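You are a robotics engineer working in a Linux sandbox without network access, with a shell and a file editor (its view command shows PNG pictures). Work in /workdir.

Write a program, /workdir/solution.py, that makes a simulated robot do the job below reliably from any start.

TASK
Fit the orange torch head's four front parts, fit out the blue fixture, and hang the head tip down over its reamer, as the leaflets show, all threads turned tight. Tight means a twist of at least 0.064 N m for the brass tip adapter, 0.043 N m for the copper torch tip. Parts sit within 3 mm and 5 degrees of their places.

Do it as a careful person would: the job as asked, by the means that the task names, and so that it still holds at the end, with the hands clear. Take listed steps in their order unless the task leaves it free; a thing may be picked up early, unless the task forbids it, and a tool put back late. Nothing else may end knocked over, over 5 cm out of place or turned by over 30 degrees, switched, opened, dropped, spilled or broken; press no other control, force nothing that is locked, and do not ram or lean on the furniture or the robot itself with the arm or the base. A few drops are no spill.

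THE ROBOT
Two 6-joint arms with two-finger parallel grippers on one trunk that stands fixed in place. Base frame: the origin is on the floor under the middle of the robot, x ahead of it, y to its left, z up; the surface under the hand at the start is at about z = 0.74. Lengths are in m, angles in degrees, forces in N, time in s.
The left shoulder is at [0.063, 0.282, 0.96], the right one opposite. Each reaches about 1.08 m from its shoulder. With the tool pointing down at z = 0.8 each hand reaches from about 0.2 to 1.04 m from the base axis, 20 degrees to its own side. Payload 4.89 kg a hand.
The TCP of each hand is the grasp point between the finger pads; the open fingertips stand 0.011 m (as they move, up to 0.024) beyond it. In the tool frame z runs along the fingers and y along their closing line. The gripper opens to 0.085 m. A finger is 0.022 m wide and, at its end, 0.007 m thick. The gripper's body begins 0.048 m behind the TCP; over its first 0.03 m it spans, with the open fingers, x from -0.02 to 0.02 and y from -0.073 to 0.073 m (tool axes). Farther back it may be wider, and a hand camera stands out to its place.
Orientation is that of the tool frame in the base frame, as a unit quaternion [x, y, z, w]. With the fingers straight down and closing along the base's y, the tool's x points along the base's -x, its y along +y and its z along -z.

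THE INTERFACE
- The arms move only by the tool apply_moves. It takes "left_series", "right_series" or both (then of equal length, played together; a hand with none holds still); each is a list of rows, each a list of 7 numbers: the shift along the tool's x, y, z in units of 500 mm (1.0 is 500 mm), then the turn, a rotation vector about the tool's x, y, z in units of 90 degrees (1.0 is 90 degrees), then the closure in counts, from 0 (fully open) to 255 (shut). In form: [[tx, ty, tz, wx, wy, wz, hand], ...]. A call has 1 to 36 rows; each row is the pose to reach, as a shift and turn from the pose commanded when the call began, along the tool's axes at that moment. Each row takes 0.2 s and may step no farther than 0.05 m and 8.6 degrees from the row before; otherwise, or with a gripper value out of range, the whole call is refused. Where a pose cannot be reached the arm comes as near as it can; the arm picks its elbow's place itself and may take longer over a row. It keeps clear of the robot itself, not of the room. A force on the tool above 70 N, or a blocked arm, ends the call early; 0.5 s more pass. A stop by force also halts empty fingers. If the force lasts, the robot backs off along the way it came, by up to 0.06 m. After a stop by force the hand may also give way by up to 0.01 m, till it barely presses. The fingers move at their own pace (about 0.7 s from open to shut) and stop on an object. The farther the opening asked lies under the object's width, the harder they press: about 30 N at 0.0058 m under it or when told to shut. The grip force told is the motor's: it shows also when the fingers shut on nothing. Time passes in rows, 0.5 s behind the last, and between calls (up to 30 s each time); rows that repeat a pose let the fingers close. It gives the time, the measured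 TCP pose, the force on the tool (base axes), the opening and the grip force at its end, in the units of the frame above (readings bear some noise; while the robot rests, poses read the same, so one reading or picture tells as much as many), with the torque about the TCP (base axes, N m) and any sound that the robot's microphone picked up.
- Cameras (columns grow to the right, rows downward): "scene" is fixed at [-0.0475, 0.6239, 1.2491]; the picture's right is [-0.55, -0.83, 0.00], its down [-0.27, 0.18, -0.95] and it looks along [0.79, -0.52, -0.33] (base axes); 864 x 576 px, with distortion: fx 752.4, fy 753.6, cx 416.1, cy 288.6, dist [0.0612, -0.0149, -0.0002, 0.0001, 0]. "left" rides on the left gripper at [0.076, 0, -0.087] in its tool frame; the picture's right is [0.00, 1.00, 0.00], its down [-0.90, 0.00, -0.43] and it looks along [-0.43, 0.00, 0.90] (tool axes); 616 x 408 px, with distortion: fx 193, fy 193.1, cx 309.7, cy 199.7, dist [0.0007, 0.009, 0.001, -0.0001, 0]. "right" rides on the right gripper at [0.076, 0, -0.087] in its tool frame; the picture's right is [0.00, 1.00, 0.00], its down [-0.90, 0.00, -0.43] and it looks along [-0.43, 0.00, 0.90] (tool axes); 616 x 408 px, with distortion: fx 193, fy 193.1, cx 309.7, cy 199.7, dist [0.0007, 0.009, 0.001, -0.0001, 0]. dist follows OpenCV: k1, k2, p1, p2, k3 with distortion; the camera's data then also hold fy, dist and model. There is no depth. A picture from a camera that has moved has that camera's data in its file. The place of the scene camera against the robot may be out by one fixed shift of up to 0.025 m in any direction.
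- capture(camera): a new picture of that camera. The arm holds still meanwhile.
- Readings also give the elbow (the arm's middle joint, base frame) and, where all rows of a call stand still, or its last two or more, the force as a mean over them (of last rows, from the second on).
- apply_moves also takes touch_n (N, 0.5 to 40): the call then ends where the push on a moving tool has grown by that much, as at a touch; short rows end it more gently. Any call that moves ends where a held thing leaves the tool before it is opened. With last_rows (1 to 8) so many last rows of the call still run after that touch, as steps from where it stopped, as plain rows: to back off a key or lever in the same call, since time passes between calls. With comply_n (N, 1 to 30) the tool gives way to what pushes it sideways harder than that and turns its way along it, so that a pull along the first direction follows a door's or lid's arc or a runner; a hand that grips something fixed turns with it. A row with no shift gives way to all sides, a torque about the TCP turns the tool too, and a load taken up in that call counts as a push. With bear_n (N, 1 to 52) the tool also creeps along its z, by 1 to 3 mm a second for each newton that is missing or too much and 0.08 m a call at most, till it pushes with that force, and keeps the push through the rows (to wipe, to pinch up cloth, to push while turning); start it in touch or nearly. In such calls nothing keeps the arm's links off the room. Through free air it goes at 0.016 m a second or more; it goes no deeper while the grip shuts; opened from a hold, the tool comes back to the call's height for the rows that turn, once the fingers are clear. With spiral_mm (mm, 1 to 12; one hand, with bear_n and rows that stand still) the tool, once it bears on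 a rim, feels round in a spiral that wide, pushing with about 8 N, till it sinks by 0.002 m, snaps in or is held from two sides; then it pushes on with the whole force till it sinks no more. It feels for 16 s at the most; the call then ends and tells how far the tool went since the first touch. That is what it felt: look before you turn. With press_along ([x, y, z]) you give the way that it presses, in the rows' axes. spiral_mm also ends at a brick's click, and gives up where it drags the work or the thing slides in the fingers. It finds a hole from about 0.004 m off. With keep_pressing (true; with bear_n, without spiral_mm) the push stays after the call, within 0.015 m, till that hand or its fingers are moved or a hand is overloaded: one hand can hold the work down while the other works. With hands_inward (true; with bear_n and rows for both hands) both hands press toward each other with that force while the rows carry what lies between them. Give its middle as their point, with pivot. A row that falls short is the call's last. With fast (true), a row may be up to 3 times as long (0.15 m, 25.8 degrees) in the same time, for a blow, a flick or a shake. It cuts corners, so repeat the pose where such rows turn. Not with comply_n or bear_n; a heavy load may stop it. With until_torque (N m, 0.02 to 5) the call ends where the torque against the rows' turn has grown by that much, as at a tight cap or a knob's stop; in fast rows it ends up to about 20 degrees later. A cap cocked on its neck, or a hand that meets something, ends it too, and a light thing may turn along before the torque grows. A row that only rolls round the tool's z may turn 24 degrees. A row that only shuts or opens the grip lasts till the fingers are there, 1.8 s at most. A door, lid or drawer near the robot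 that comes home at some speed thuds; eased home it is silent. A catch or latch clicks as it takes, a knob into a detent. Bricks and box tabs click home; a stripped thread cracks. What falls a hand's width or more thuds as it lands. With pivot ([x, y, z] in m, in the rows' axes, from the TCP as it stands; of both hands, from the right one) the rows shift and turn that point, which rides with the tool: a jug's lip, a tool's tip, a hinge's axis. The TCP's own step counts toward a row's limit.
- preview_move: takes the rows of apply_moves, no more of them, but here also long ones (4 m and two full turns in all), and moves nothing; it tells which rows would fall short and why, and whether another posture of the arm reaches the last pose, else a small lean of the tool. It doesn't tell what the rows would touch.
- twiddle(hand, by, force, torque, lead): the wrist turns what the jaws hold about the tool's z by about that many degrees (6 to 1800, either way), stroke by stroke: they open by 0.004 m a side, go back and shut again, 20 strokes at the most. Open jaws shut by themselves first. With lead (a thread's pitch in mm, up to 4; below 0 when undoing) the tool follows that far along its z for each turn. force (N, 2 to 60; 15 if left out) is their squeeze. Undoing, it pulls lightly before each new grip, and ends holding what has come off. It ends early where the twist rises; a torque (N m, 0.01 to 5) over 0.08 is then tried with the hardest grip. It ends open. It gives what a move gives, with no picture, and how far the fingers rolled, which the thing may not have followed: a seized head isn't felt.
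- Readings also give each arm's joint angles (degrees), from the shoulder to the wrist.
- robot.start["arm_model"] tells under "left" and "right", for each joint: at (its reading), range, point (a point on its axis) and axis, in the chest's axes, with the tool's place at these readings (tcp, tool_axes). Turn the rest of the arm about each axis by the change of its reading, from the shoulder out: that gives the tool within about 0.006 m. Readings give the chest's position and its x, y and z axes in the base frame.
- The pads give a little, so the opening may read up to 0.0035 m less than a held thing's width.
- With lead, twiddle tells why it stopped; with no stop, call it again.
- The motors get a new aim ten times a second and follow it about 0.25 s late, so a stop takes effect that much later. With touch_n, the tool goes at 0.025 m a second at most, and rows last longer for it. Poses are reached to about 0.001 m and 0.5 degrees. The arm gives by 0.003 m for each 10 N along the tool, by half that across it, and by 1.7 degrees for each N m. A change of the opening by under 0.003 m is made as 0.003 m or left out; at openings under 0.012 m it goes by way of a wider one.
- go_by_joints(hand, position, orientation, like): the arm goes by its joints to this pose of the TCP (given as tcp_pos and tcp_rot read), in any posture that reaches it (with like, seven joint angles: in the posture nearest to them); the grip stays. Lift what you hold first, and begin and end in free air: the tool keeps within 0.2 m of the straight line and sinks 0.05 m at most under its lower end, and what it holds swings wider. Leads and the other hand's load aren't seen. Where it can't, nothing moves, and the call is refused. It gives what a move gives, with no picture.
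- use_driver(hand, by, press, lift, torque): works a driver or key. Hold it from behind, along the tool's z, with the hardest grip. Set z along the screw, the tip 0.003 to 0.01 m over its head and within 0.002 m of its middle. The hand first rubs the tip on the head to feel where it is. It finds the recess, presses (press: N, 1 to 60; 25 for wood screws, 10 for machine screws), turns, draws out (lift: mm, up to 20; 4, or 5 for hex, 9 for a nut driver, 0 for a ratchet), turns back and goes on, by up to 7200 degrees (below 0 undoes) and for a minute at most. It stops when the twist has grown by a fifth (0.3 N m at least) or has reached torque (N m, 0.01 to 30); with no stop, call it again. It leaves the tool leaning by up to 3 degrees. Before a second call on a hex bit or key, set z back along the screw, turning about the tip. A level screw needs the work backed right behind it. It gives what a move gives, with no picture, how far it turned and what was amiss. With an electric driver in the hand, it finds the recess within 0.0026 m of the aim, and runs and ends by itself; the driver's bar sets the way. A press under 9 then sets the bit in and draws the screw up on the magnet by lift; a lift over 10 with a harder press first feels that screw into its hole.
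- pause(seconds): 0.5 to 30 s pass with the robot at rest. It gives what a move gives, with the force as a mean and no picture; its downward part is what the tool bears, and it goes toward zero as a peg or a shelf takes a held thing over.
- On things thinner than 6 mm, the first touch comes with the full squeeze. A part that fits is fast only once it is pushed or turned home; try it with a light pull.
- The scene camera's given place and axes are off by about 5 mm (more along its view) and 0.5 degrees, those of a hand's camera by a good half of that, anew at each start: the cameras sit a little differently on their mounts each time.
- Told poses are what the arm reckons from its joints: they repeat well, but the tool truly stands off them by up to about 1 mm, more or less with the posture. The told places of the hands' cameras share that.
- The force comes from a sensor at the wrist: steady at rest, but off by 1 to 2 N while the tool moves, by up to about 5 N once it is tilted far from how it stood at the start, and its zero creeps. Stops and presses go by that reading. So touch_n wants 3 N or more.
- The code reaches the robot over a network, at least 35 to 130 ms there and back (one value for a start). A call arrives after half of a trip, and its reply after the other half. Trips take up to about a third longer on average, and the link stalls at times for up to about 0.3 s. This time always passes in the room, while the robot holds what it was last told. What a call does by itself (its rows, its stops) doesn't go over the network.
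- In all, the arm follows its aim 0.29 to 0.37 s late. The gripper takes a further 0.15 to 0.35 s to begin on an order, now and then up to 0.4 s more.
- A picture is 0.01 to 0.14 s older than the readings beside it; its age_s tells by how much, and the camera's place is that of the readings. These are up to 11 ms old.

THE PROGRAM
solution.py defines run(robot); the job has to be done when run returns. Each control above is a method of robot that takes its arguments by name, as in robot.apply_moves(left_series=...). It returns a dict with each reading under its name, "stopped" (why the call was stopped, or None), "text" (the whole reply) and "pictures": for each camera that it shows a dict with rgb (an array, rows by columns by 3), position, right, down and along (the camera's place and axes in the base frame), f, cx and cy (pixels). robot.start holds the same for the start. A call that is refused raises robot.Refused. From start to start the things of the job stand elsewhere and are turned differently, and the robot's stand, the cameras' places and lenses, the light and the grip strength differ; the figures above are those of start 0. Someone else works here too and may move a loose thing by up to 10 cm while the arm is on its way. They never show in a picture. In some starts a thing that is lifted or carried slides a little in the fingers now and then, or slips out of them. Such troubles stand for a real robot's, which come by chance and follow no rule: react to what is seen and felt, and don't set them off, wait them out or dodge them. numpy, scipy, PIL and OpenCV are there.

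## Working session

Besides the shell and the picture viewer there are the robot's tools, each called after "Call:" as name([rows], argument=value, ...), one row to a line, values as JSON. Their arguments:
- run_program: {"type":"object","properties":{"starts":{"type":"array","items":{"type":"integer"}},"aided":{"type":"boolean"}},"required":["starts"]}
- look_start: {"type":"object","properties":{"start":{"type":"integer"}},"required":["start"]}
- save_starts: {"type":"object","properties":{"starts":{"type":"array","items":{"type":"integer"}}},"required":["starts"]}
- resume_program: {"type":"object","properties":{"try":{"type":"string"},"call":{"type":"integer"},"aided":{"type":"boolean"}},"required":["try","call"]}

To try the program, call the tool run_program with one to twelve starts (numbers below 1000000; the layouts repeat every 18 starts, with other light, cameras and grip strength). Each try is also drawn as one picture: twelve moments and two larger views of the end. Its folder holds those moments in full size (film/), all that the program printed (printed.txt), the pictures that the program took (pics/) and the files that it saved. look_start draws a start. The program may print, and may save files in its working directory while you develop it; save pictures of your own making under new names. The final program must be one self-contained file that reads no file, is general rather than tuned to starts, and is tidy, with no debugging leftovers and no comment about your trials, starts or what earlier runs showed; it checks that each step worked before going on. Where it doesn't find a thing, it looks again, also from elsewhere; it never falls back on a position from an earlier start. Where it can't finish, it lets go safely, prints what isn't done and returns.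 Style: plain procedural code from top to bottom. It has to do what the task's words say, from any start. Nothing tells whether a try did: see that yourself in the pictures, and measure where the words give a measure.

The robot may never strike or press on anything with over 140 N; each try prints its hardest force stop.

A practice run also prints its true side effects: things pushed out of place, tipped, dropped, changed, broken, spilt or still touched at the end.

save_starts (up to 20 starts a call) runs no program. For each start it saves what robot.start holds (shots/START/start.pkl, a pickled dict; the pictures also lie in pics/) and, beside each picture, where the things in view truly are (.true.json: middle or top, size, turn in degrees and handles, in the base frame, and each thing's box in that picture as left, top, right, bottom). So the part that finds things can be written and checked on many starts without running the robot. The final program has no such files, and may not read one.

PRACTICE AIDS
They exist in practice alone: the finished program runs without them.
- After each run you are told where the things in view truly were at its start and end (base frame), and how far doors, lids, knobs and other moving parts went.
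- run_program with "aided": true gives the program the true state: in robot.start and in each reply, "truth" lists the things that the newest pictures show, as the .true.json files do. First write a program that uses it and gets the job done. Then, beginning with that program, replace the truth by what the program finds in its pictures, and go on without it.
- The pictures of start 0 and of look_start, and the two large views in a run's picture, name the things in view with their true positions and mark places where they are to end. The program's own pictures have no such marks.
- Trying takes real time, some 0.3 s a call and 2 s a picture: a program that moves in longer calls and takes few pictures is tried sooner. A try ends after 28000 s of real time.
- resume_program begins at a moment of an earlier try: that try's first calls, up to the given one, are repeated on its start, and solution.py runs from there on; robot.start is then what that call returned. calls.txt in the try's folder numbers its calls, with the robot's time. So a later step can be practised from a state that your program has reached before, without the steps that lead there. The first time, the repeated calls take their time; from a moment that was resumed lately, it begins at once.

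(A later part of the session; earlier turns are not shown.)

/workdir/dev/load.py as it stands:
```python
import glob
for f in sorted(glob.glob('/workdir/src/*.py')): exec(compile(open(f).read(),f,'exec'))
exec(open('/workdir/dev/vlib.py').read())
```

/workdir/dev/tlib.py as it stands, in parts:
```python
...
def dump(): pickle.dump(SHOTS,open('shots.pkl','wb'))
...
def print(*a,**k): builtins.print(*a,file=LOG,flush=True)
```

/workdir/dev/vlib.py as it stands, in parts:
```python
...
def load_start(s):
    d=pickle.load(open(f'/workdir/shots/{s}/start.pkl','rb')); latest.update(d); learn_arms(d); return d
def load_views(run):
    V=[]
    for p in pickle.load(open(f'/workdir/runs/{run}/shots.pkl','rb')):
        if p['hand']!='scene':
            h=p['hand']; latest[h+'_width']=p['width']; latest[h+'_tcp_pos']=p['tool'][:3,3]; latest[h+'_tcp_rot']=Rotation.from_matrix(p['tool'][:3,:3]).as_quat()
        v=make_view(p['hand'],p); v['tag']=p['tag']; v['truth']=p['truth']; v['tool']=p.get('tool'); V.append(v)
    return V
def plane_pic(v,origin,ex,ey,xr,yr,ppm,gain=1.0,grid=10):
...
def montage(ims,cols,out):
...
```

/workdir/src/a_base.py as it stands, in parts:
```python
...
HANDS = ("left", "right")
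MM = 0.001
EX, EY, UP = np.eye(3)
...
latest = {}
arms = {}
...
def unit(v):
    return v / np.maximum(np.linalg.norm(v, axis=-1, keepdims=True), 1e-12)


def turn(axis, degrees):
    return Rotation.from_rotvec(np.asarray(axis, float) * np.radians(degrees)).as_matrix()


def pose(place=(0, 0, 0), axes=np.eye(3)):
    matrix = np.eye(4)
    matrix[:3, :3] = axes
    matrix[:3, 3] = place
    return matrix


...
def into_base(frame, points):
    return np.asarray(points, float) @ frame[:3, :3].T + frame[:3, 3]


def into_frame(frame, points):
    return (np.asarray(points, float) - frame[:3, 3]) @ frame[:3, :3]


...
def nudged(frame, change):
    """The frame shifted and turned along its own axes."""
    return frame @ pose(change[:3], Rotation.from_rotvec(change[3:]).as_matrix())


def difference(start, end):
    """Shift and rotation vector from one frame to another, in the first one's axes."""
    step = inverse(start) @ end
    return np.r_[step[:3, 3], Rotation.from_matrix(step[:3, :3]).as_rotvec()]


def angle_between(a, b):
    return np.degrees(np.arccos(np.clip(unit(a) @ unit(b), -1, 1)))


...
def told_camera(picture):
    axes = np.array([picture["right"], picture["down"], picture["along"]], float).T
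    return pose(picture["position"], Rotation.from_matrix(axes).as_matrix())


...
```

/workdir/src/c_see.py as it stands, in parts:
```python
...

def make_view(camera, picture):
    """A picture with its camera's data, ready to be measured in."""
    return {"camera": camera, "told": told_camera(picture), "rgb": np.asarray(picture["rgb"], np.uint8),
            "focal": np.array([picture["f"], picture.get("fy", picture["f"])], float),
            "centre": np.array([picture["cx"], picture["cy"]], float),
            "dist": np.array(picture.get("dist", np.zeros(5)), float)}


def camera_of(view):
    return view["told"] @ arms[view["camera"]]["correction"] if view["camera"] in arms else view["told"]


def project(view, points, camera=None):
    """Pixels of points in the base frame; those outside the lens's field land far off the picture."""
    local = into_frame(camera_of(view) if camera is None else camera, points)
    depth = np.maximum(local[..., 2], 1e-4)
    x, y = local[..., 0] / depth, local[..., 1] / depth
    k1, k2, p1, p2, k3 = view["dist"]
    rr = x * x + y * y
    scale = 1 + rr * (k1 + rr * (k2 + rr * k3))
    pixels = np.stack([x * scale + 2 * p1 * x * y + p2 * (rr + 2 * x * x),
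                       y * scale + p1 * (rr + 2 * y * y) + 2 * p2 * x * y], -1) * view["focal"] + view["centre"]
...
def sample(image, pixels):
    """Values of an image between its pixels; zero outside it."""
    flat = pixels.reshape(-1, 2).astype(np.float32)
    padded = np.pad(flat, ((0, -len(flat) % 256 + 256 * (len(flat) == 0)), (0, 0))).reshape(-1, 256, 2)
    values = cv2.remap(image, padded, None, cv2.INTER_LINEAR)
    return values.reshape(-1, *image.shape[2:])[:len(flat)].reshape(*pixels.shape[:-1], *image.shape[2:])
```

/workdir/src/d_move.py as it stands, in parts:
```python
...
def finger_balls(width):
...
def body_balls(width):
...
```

View /workdir/v/a.png

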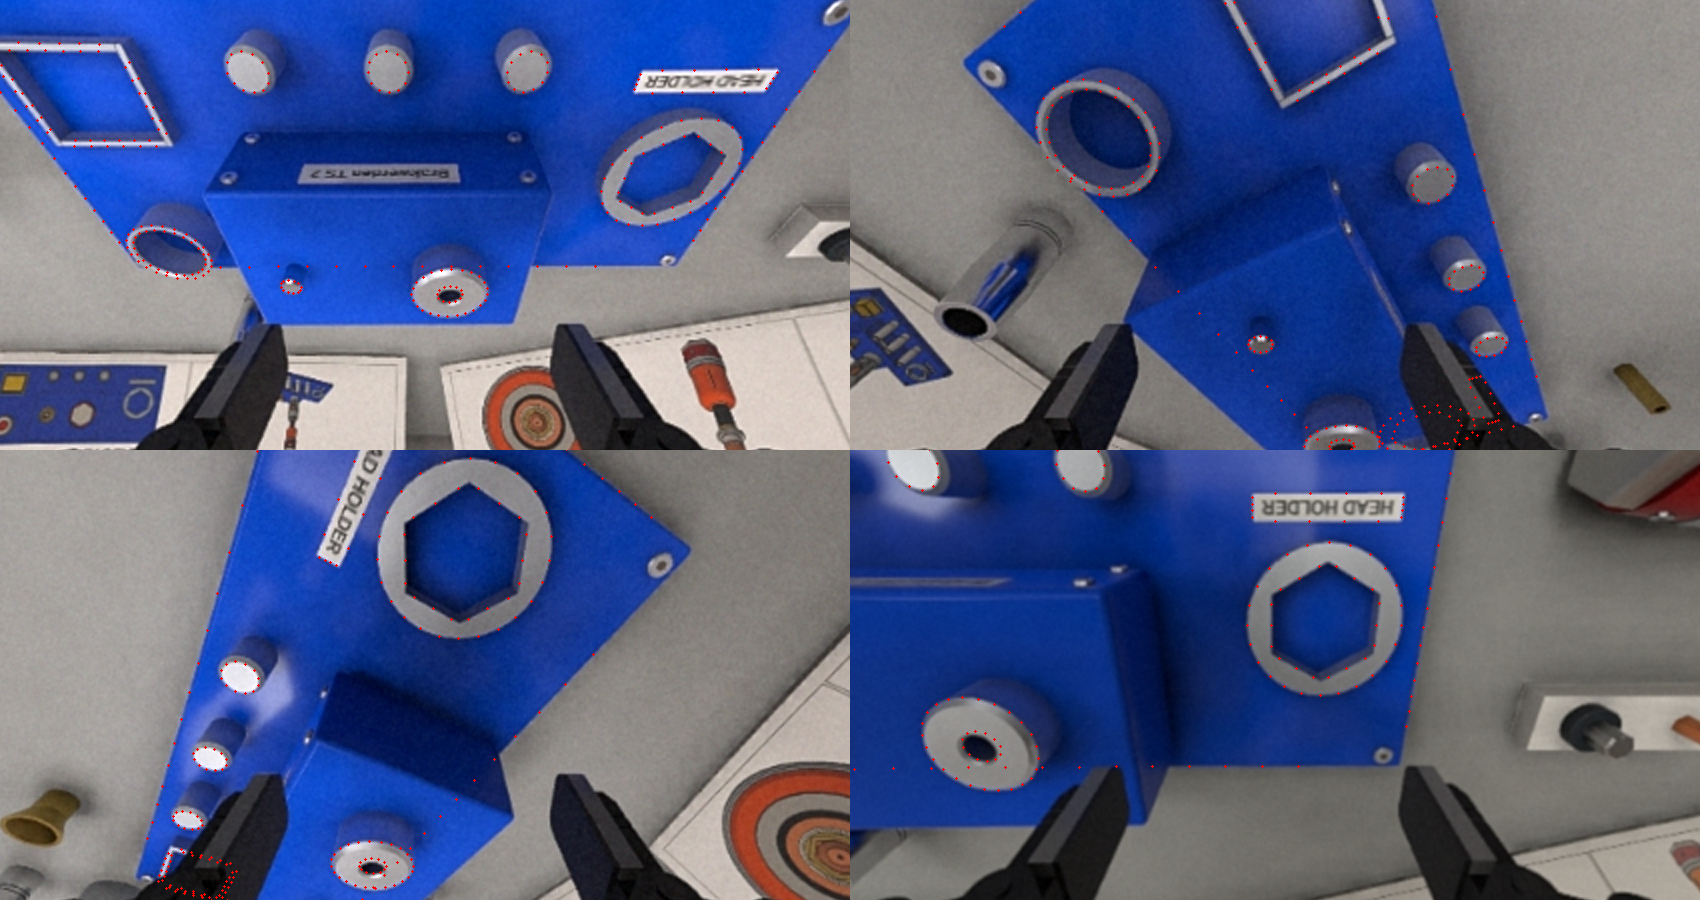

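```bash
cd /workdir
cat > src/b_shapes.py <<'EOF'


# ---------------------------------------------------------------- the fixture (mm, from the head holder's foot on the table)

PLATE = (-85, 85, -335, 50, 16)
BLOCK = (-20, 70, -228, -76, 66)
SPINDLE = (25, -120, 86.5)
STUD = (25, -197, 81.5)
RING = (47, -285, 38)
FRAME = (-43, -287, 26)
PEGS = [(-60, -90, 39), (-60, -147, 39), (-60, -204, 39)]
HOLDER = (0, 0, 27.7)


def circle(middle, radius, count=24):
    """Points of a level circle and its tangents, anticlockwise; a negative radius runs clockwise."""
    angles = np.arange(count) * 2 * np.pi / count
    spokes = np.c_[np.cos(angles), np.sin(angles), np.zeros(count)]
    return np.c_[(middle + abs(radius) * spokes) * MM, np.sign(radius) * np.cross(UP, spokes)]


def segment(start, end, count):
    start, end = np.array([start, end], float)
    share = (np.arange(count)[:, None] + 1) / (count + 1)
    return np.c_[(start + (end - start) * share) * MM, np.tile(unit(end - start), (count, 1))]


def polygon(corners, count=6):
    return np.vstack([segment(a, b, count) for a, b in zip(corners, np.roll(corners, -1, 0))])


def oblong(middle, half_x, half_y):
    return middle + np.array([[1, 1, 0], [-1, 1, 0], [-1, -1, 0], [1, -1, 0]]) * [half_x, half_y, 0]


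def hexagon(middle, across_flats):
    return circle(middle, across_flats / np.sqrt(3), 6)[:, :3] / MM


# All these edges have bare metal or table on their left and blue paint or shade on their right.
FIXTURE_EDGES = np.vstack([
    circle(HOLDER, 34.1), polygon(hexagon(HOLDER, 46.7)[::-1], 3), circle(SPINDLE, -6, 12), circle(SPINDLE, 18.1),
    circle(STUD, 4.9, 8), circle(RING, 23.1), circle(RING, -19.6), *[circle(peg, 8.15, 12) for peg in PEGS],
    polygon(oblong(FRAME, 23.6, 28.65)), polygon(oblong(FRAME, 20.7, 25.7)[::-1]),
    polygon(oblong((-47, 0, 16.7), 5.25, 31.2), 4), polygon(oblong((0, -142.5, 14.6), 84.5, 192.1)[::-1], 16)])
EOF
python3 - <<'EOF'
s=open('/workdir/src/c_see.py').read()
a=s.index('def make_view'); b=s.index('def camera_of')
s=s[:a]+'''def make_view(camera, picture):
    """A hand camera's picture with its data, ready to be measured in."""
    view = {"camera": camera, "told": told_camera(picture), "rgb": np.asarray(picture["rgb"], np.uint8),
            "focal": np.array([picture["f"], picture.get("fy", picture["f"])], float),
            "centre": np.array([picture["cx"], picture["cy"]], float),
            "dist": np.array(picture.get("dist", np.zeros(5)), float)}
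    view["smooth"] = cv2.GaussianBlur(view["rgb"].astype(np.float32), (0, 0), 0.7)
    view["free"] = np.ones(view["rgb"].shape[:2], np.uint8)
    if camera in arms:
        width = latest[camera + "_width"]
        balls = np.vstack([finger_balls(width), body_balls(width)])
        mount = arms[camera]["mount"] @ arms[camera]["correction"]
        depths = into_frame(mount, balls[:, :3])[:, 2]
        for pixel, depth, radius in zip(project(view, balls[:, :3], mount), depths, balls[:, 3]):
            if depth > 0.03:
                cv2.circle(view["free"], np.round(pixel).astype(int).tolist(),
                           int(view["focal"][0] * (radius + 0.002) / depth) + 1, 0, -1)
    return view


'''+s[b:]
s+='''

def blocked(eye, points, solids):
    """Which points are hidden from the eye behind one of the solids."""
    hidden = np.zeros(len(points), bool)
    for frame, half in solids:
        start = into_frame(frame, points)
        ray = into_frame(frame, eye) - start + 1e-9
        slabs = slice(2, 3) if len(half) == 2 else slice(0, 3)
        size = half[-1:] if len(half) == 2 else half
        ends = np.sort([(-size - start[:, slabs]) / ray[:, slabs], (size - start[:, slabs]) / ray[:, slabs]], axis=0)
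        enter, leave = ends[0].max(1), ends[1].min(1)
        if len(half) == 2:
            a, b = np.sum(ray[:, :2] ** 2, 1), np.sum(ray[:, :2] * start[:, :2], 1)
            root = np.sqrt(np.maximum(b * b - a * (np.sum(start[:, :2] ** 2, 1) - half[0] ** 2), 0))
            enter, leave = np.maximum(enter, (-b - root) / a), np.minimum(leave, (-b + root) / a)
        hidden |= (np.minimum(leave, 1) - np.maximum(enter, 0)) * np.linalg.norm(ray, axis=1) > 0.002
    return hidden


def edge_pixels(view, frame, edges):
    """Where a model's edges lie in the picture, and the directions square to them, to their right."""
    pixels = project(view, into_base(frame, edges[:, :3]))
    along = unit(project(view, into_base(frame, edges[:, :3] + 1e-4 * edges[:, 3:6])) - pixels)
    return pixels, np.c_[-along[:, 1], along[:, 0]]


def find_edges(view, pixels, normals, reach, darker_right=False):
    """The offset in pixels to the clearest edge across each model edge, and that edge's contrast."""
    offsets = np.arange(-reach - 0.5, reach + 0.51, 0.25)
    line = pixels[:, None] + normals[:, None] * offsets[:, None]
    aside = normals[:, None, ::-1] * [1, -1]
    colours = sum(sample(view["smooth"], line + k * aside) for k in (-1, 0, 1)) / 3
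    steps = ndimage.gaussian_filter1d(colours[:, :-4] - colours[:, 4:], 1.2, axis=1, mode="nearest")
    contrast = steps[..., 0] if darker_right else np.linalg.norm(steps, axis=2) / np.sqrt(3)
    offsets = offsets[2:-2]
    peaks = (contrast[:, 1:-1] >= contrast[:, :-2]) & (contrast[:, 1:-1] > contrast[:, 2:])
    merit = peaks * np.sqrt(np.maximum(contrast[:, 1:-1], 0)) * np.exp(-0.5 * (offsets[1:-1] / reach) ** 2)
    rows, best = np.arange(len(pixels)), merit.argmax(1) + 1
    before, at, after = (contrast[rows, best + k] for k in (-1, 0, 1))
    between = np.clip(0.5 * (before - after) / np.minimum(before - 2 * at + after, -1e-6), -1, 1)
    return offsets[best] + 0.25 * between, at * (merit.max(1) > 0)


def in_the_open(view, pixels):
    height, width = view["free"].shape
    inside = np.all((pixels > 4) & (pixels < [width - 5, height - 5]), axis=-1)
    return inside & (sample(view["free"], pixels) > 0)


def slopes(function, count):
    """A function's value at zero and its derivatives there."""
    value = function(np.zeros(count))
    return value, np.stack([(function(step) - value) / 1e-5 for step in 1e-5 * np.eye(count)], -1)


def box_solid(frame, x0, x1, y0, y1, top):
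    return (frame @ pose(np.array([x0 + x1, y0 + y1, top]) * MM / 2), np.array([x1 - x0, y1 - y0, top]) * MM / 2)


def fit_fixture(hand, views, frame, reaches, cover=(), calibrate=True):
    """Fit the fixture's pose, and with it the camera's true seat on the hand; returns the pose and the share of edges met."""
    leeway = np.array([0.02, 0.02, 0.004, 0.001, 0.001, 0.1] + ([0.003] * 3 + [0.007] * 3 if calibrate else [1e-6] * 6))
    first, share = frame, 0.0
    for reach in reaches:
        drift = np.r_[difference(first, frame), difference(np.eye(4), arms[hand]["correction"]) * calibrate]
        normal, right = np.diag(leeway ** -2.0), -drift / leeway ** 2
        met = []
        for view in views:
            camera = camera_of(view)
            pixels, normals = edge_pixels(view, frame, FIXTURE_EDGES)
            seen = in_the_open(view, pixels) & ~blocked(camera[:3, 3], into_base(frame, FIXTURE_EDGES[:, :3]),
                                                        [box_solid(frame, *BLOCK), *cover])
            if seen.sum() < 10:
                continue
            points, normals = FIXTURE_EDGES[seen, :3], normals[seen]
            offsets, contrast = find_edges(view, pixels[seen], normals, reach, darker_right=True)
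            _, slope = slopes(lambda change: np.sum(normals * project(
                view, into_base(nudged(frame, change[:6]), points), nudged(camera, change[6:])), 1), 12)
            weights = (contrast > 5) / (1 + (offsets / (0.2 * reach)) ** 2)
            normal += slope.T @ (slope * weights[:, None])
            right += slope.T @ (offsets * weights)
            met.extend((contrast > 5) & (abs(offsets) < 0.8))
        change = np.linalg.solve(normal, right)
        frame = nudged(frame, change[:6])
        arms[hand]["correction"] = nudged(arms[hand]["correction"], change[6:])
        share = np.mean(met) if met else 0.0
    return frame, share
'''
open('/workdir/src/c_see.py','w').write(s)
EOF
cat > /tmp/t.py <<'EOF'
exec(open('dev/load.py').read())
for s,hx,hy in ((1,0.675,0.135),(0,0.775,0.185)):
    load_start(s); V=load_views(f'006_start{s}')
    for h in HANDS:
        vs=[v for v in V if v['camera']==h]
        sets=[vs] if s==0 else [[vs[i] for i in ix] for ix in ([1],[1,4],[1,5],[1,4,5],[0,1,4,5],[8,9,10,11])]+[vs]
        for vv in sets:
            arms[h]['correction']=np.eye(4); t=time.time()
            F,sh=fit_fixture(h,vv,pose([hx+0.002,hy-0.002,0.74]),(8,8,6,5,4,3,2,1.5,1.5,1.5))
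            print(s,h,len(vv),(difference(pose([hx,hy,0.74]),F)*1000).round(2),(difference(np.eye(4),arms[h]['correction'])*1000).round(2),round(sh,2),round(time.time()-t,2))
    pickle.dump({h:arms[h]['correction'] for h in HANDS},open(f'dev/corr{s}.pkl','wb'))
EOF
python3 /tmp/t.py
```

```text
1 left 1 [ 4.    0.55 -0.32 -0.06  0.02  1.22] [-0.06  0.04 -0.18 -1.22  2.75  1.3 ] 0.97 0.03
1 left 2 [-0.26  0.51 -0.33 -0.1   0.2   0.82] [-0.05 -3.6  -1.93  0.11  2.66  1.4 ] 0.94 0.05
1 left 2 [-0.48  0.42 -0.39 -0.11  0.22  0.74] [-0.17 -3.75 -2.01  0.37  2.81  1.46] 0.95 0.06
1 left 3 [-0.41  0.41 -0.56 -0.15  0.28  1.07] [ 0.03 -3.74 -1.79  0.42  2.39  0.77] 0.93 0.08
1 left 4 [-0.46  0.4  -0.44 -0.33  0.29  1.5 ] [ 0.14 -3.7  -1.94  0.31  2.04  0.15] 0.88 0.1
1 left 4 [ 0.01  0.32  0.4  -0.15  0.13 -0.66] [ 0.34 -3.23 -2.77  0.02  0.66  1.76] 0.85 0.1
1 left 29 [-0.14  0.36 -0.11 -0.99  0.29 -0.36] [ 0.3  -3.53 -2.42 -0.41  0.96  1.36] 0.75 0.54
1 right 1 [ 0.04 -0.22  0.7  -0.14  0.09  2.66] [-0.04 -0.13  0.38 -4.45  5.67  2.79] 0.96 0.03
1 right 2 [-0.38  1.41  0.66  0.04  0.07  2.79] [ 1.44 -0.43  0.22 -4.15  6.3   2.63] 0.92 0.05
1 right 2 [-0.45  1.3   0.66 -0.07  0.28  3.05] [ 1.35 -0.35  0.25 -3.63  6.22  2.57] 0.94 0.05
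1 right 3 [-0.39  1.35  0.51  0.01  0.22  2.74] [ 1.36 -0.41  0.33 -3.64  6.4   2.73] 0.91 0.07
1 right 4 [ 0.22  1.37 -0.21  0.28  0.21 -1.7 ] [ 1.49 -0.81  0.97 -4.12  4.96  6.88] 0.85 0.1
1 right 4 [-0.07  1.5  -0.4  -0.23  0.14  0.69] [ 1.89 -0.69  0.84 -3.58  4.17  3.99] 0.85 0.09
1 right 12 [-0.2   1.36 -0.56 -0.12  0.35  1.25] [ 1.44 -1.    1.14 -4.49  5.73  4.33] 0.85 0.28
0 left 42 [-0.4  -1.55 -1.48 -0.49 -0.   -1.34] [-0.34  2.28 -1.71  0.28  1.53 -3.66] 0.56 0.82
0 right 31 [-0.81 -0.46 -1.58 -1.15 -0.45  0.12] [ 0.68 -1.17 -1.9  -7.71  2.    4.38] 0.51 0.45
```

```bash
cd /workdir; cat > /tmp/t.py <<'EOF'
exec(open('dev/load.py').read())
load_start(0); V=load_views('006_start0')
for h,c in pickle.load(open('dev/corr0.pkl','rb')).items(): arms[h]['correction']=c
def truth_of(v):
    name=v['tag'].rstrip('0123456789'); c=camera_of(v)
    return min([t for t in v['truth'] if t['name']==name],key=lambda t:angle_between(c[:3,2],t['centre']-c[:3,3]))
def row(name,ppm,n=5,pad=10):
    ims=[]
    vs=[v for v in V if v['tag'].startswith(name)]
    vs.sort(key=lambda v:-v['told'][2,2])
    for v in [vs[int(round(k))] for k in np.linspace(0,len(vs)-2,n)]:
        t=truth_of(v); o=np.array([*t['centre'][:2],t['foot_top_z'][0]-0.0015]); d=unit((o-camera_of(v)[:3,3])*[1,1,0]); s=np.array(t['size'])*1000
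        ims.append(plane_pic(v,o,np.cross(d,UP),UP,(-s[0]/2-6,s[0]/2+4),(-pad,s[2]+pad),ppm,1.4,5 if ppm>7 else 10))
    return ims
montage(row('reamer',7.5,2)+row('brass spray',7.5,2,15)+row('white gas',9,2,14)+row('brass tip',9,3)+row('copper torch tip',9,3),6,'v/a.png')
montage(row('copper torch nozzle',5,2,16)+row('silver',5,2,16)+row('small oil',4.5,2,16)+row('head rest',3.3,2,25),8,'v/b.png')
EOF
python3 /tmp/t.py
```

```text
(1726, 918)
(1582, 563)
```

View /workdir/v/a.png

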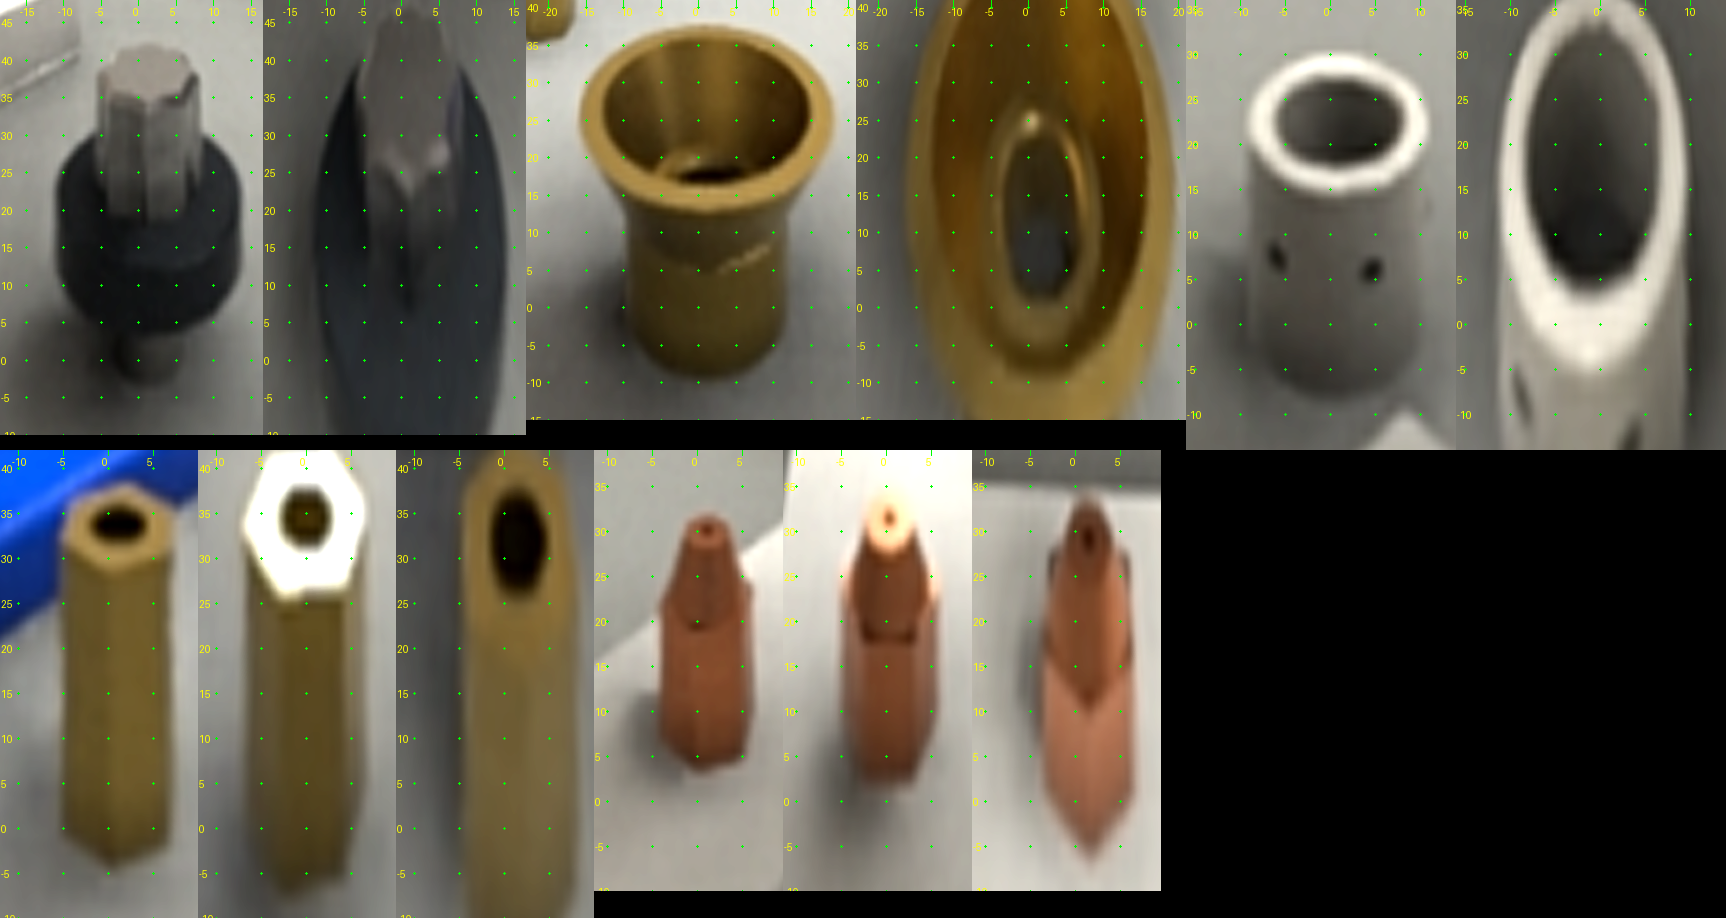

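View /workdir/v/b.png

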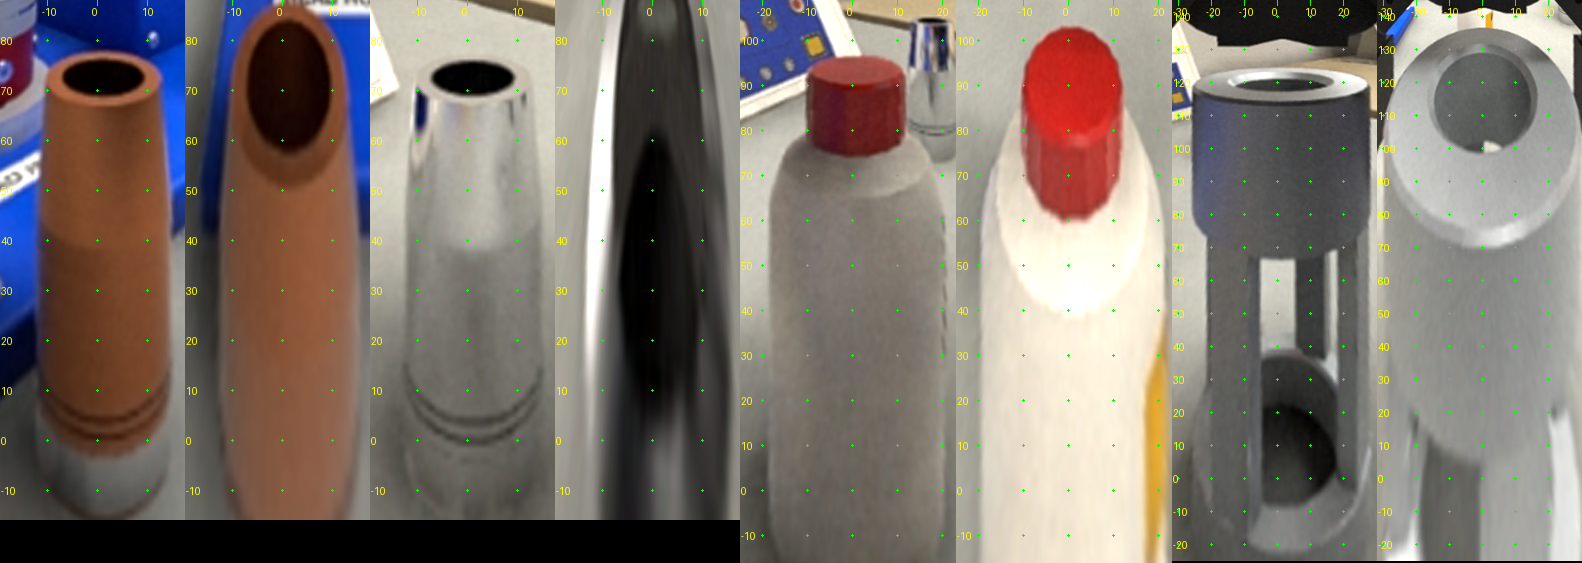

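```bash
cd /workdir; cat > /tmp/t.py <<'EOF'
exec(open('dev/load.py').read())
load_start(1); V=load_views('006_start1')
for h,c in pickle.load(open('dev/corr1.pkl','rb')).items(): arms[h]['correction']=c
vs=[v for v in V if 'orange' in v['tag']]
ims=[]
ax=turn(UP,161-90)@turn(EY,2)@EX; c=np.array([0.616,0.334,0.766])
for v in vs: print(camera_of(v)[:3,3], angle_between(ax,camera_of(v)[:3,3]-c))
for i in (0,3):
    v=vs[i]; d=unit(np.cross(camera_of(v)[:3,3]-c,ax))
    ims.append(plane_pic(v,c-ax*0.097,ax,d,(-15,205),(-35,35),4,1.3))
ims.append(Image.fromarray(vs[2]['rgb'][60:300,200:420]).resize((440,480),Image.LANCZOS))
v=[v for v in V if 'tip' in v['tag']][1]; ims.append(plane_pic(v,[0.73,0.3,0.758],EX,EY,(-30,30),(-60,60),4))
load_start(0); V=load_views('006_start0')
for h,c in pickle.load(open('dev/corr0.pkl','rb')).items(): arms[h]['correction']=c
vs=[v for v in V if 'orange' in v['tag']]
for i in (10,7):
    v=vs[i]; o=np.array([0.775,0.185,0.756]); d=unit((o-camera_of(v)[:3,3])*[1,1,0])
    ims.append(plane_pic(v,o,np.cross(d,UP),UP,(-24,22),(140,205),7.4,1.4,5))
v=[v for v in V if 'yellow' in v['tag']][0]; ims.append(plane_pic(v,[0.635,-0.097,0.774],EX,EY,(-36,30),(-40,40),4))
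montage([ims[0],ims[1]],2,'v/b.png'); montage(ims[2:],5,'v/c.png'); montage([Image.open('v/b.png'),Image.open('v/c.png')],1,'v/a.png')
EOF
python3 /tmp/t.py
```

```text
[0.6106 0.3343 0.9269] 92.52932817867176
[0.6168 0.3822 0.9198] 75.46329956823242
[0.6151 0.2876 0.9207] 107.8704653115139
[0.5566 0.4364 0.8765] 62.9808746500245
[0.5137 0.2751 0.8748] 125.30446252991723
[0.6795 0.4089 0.8941] 57.38041119013669
[0.5106 0.4404 0.8281] 66.7142436114223
(1760, 280)
(1626, 482)
(1760, 762)
```

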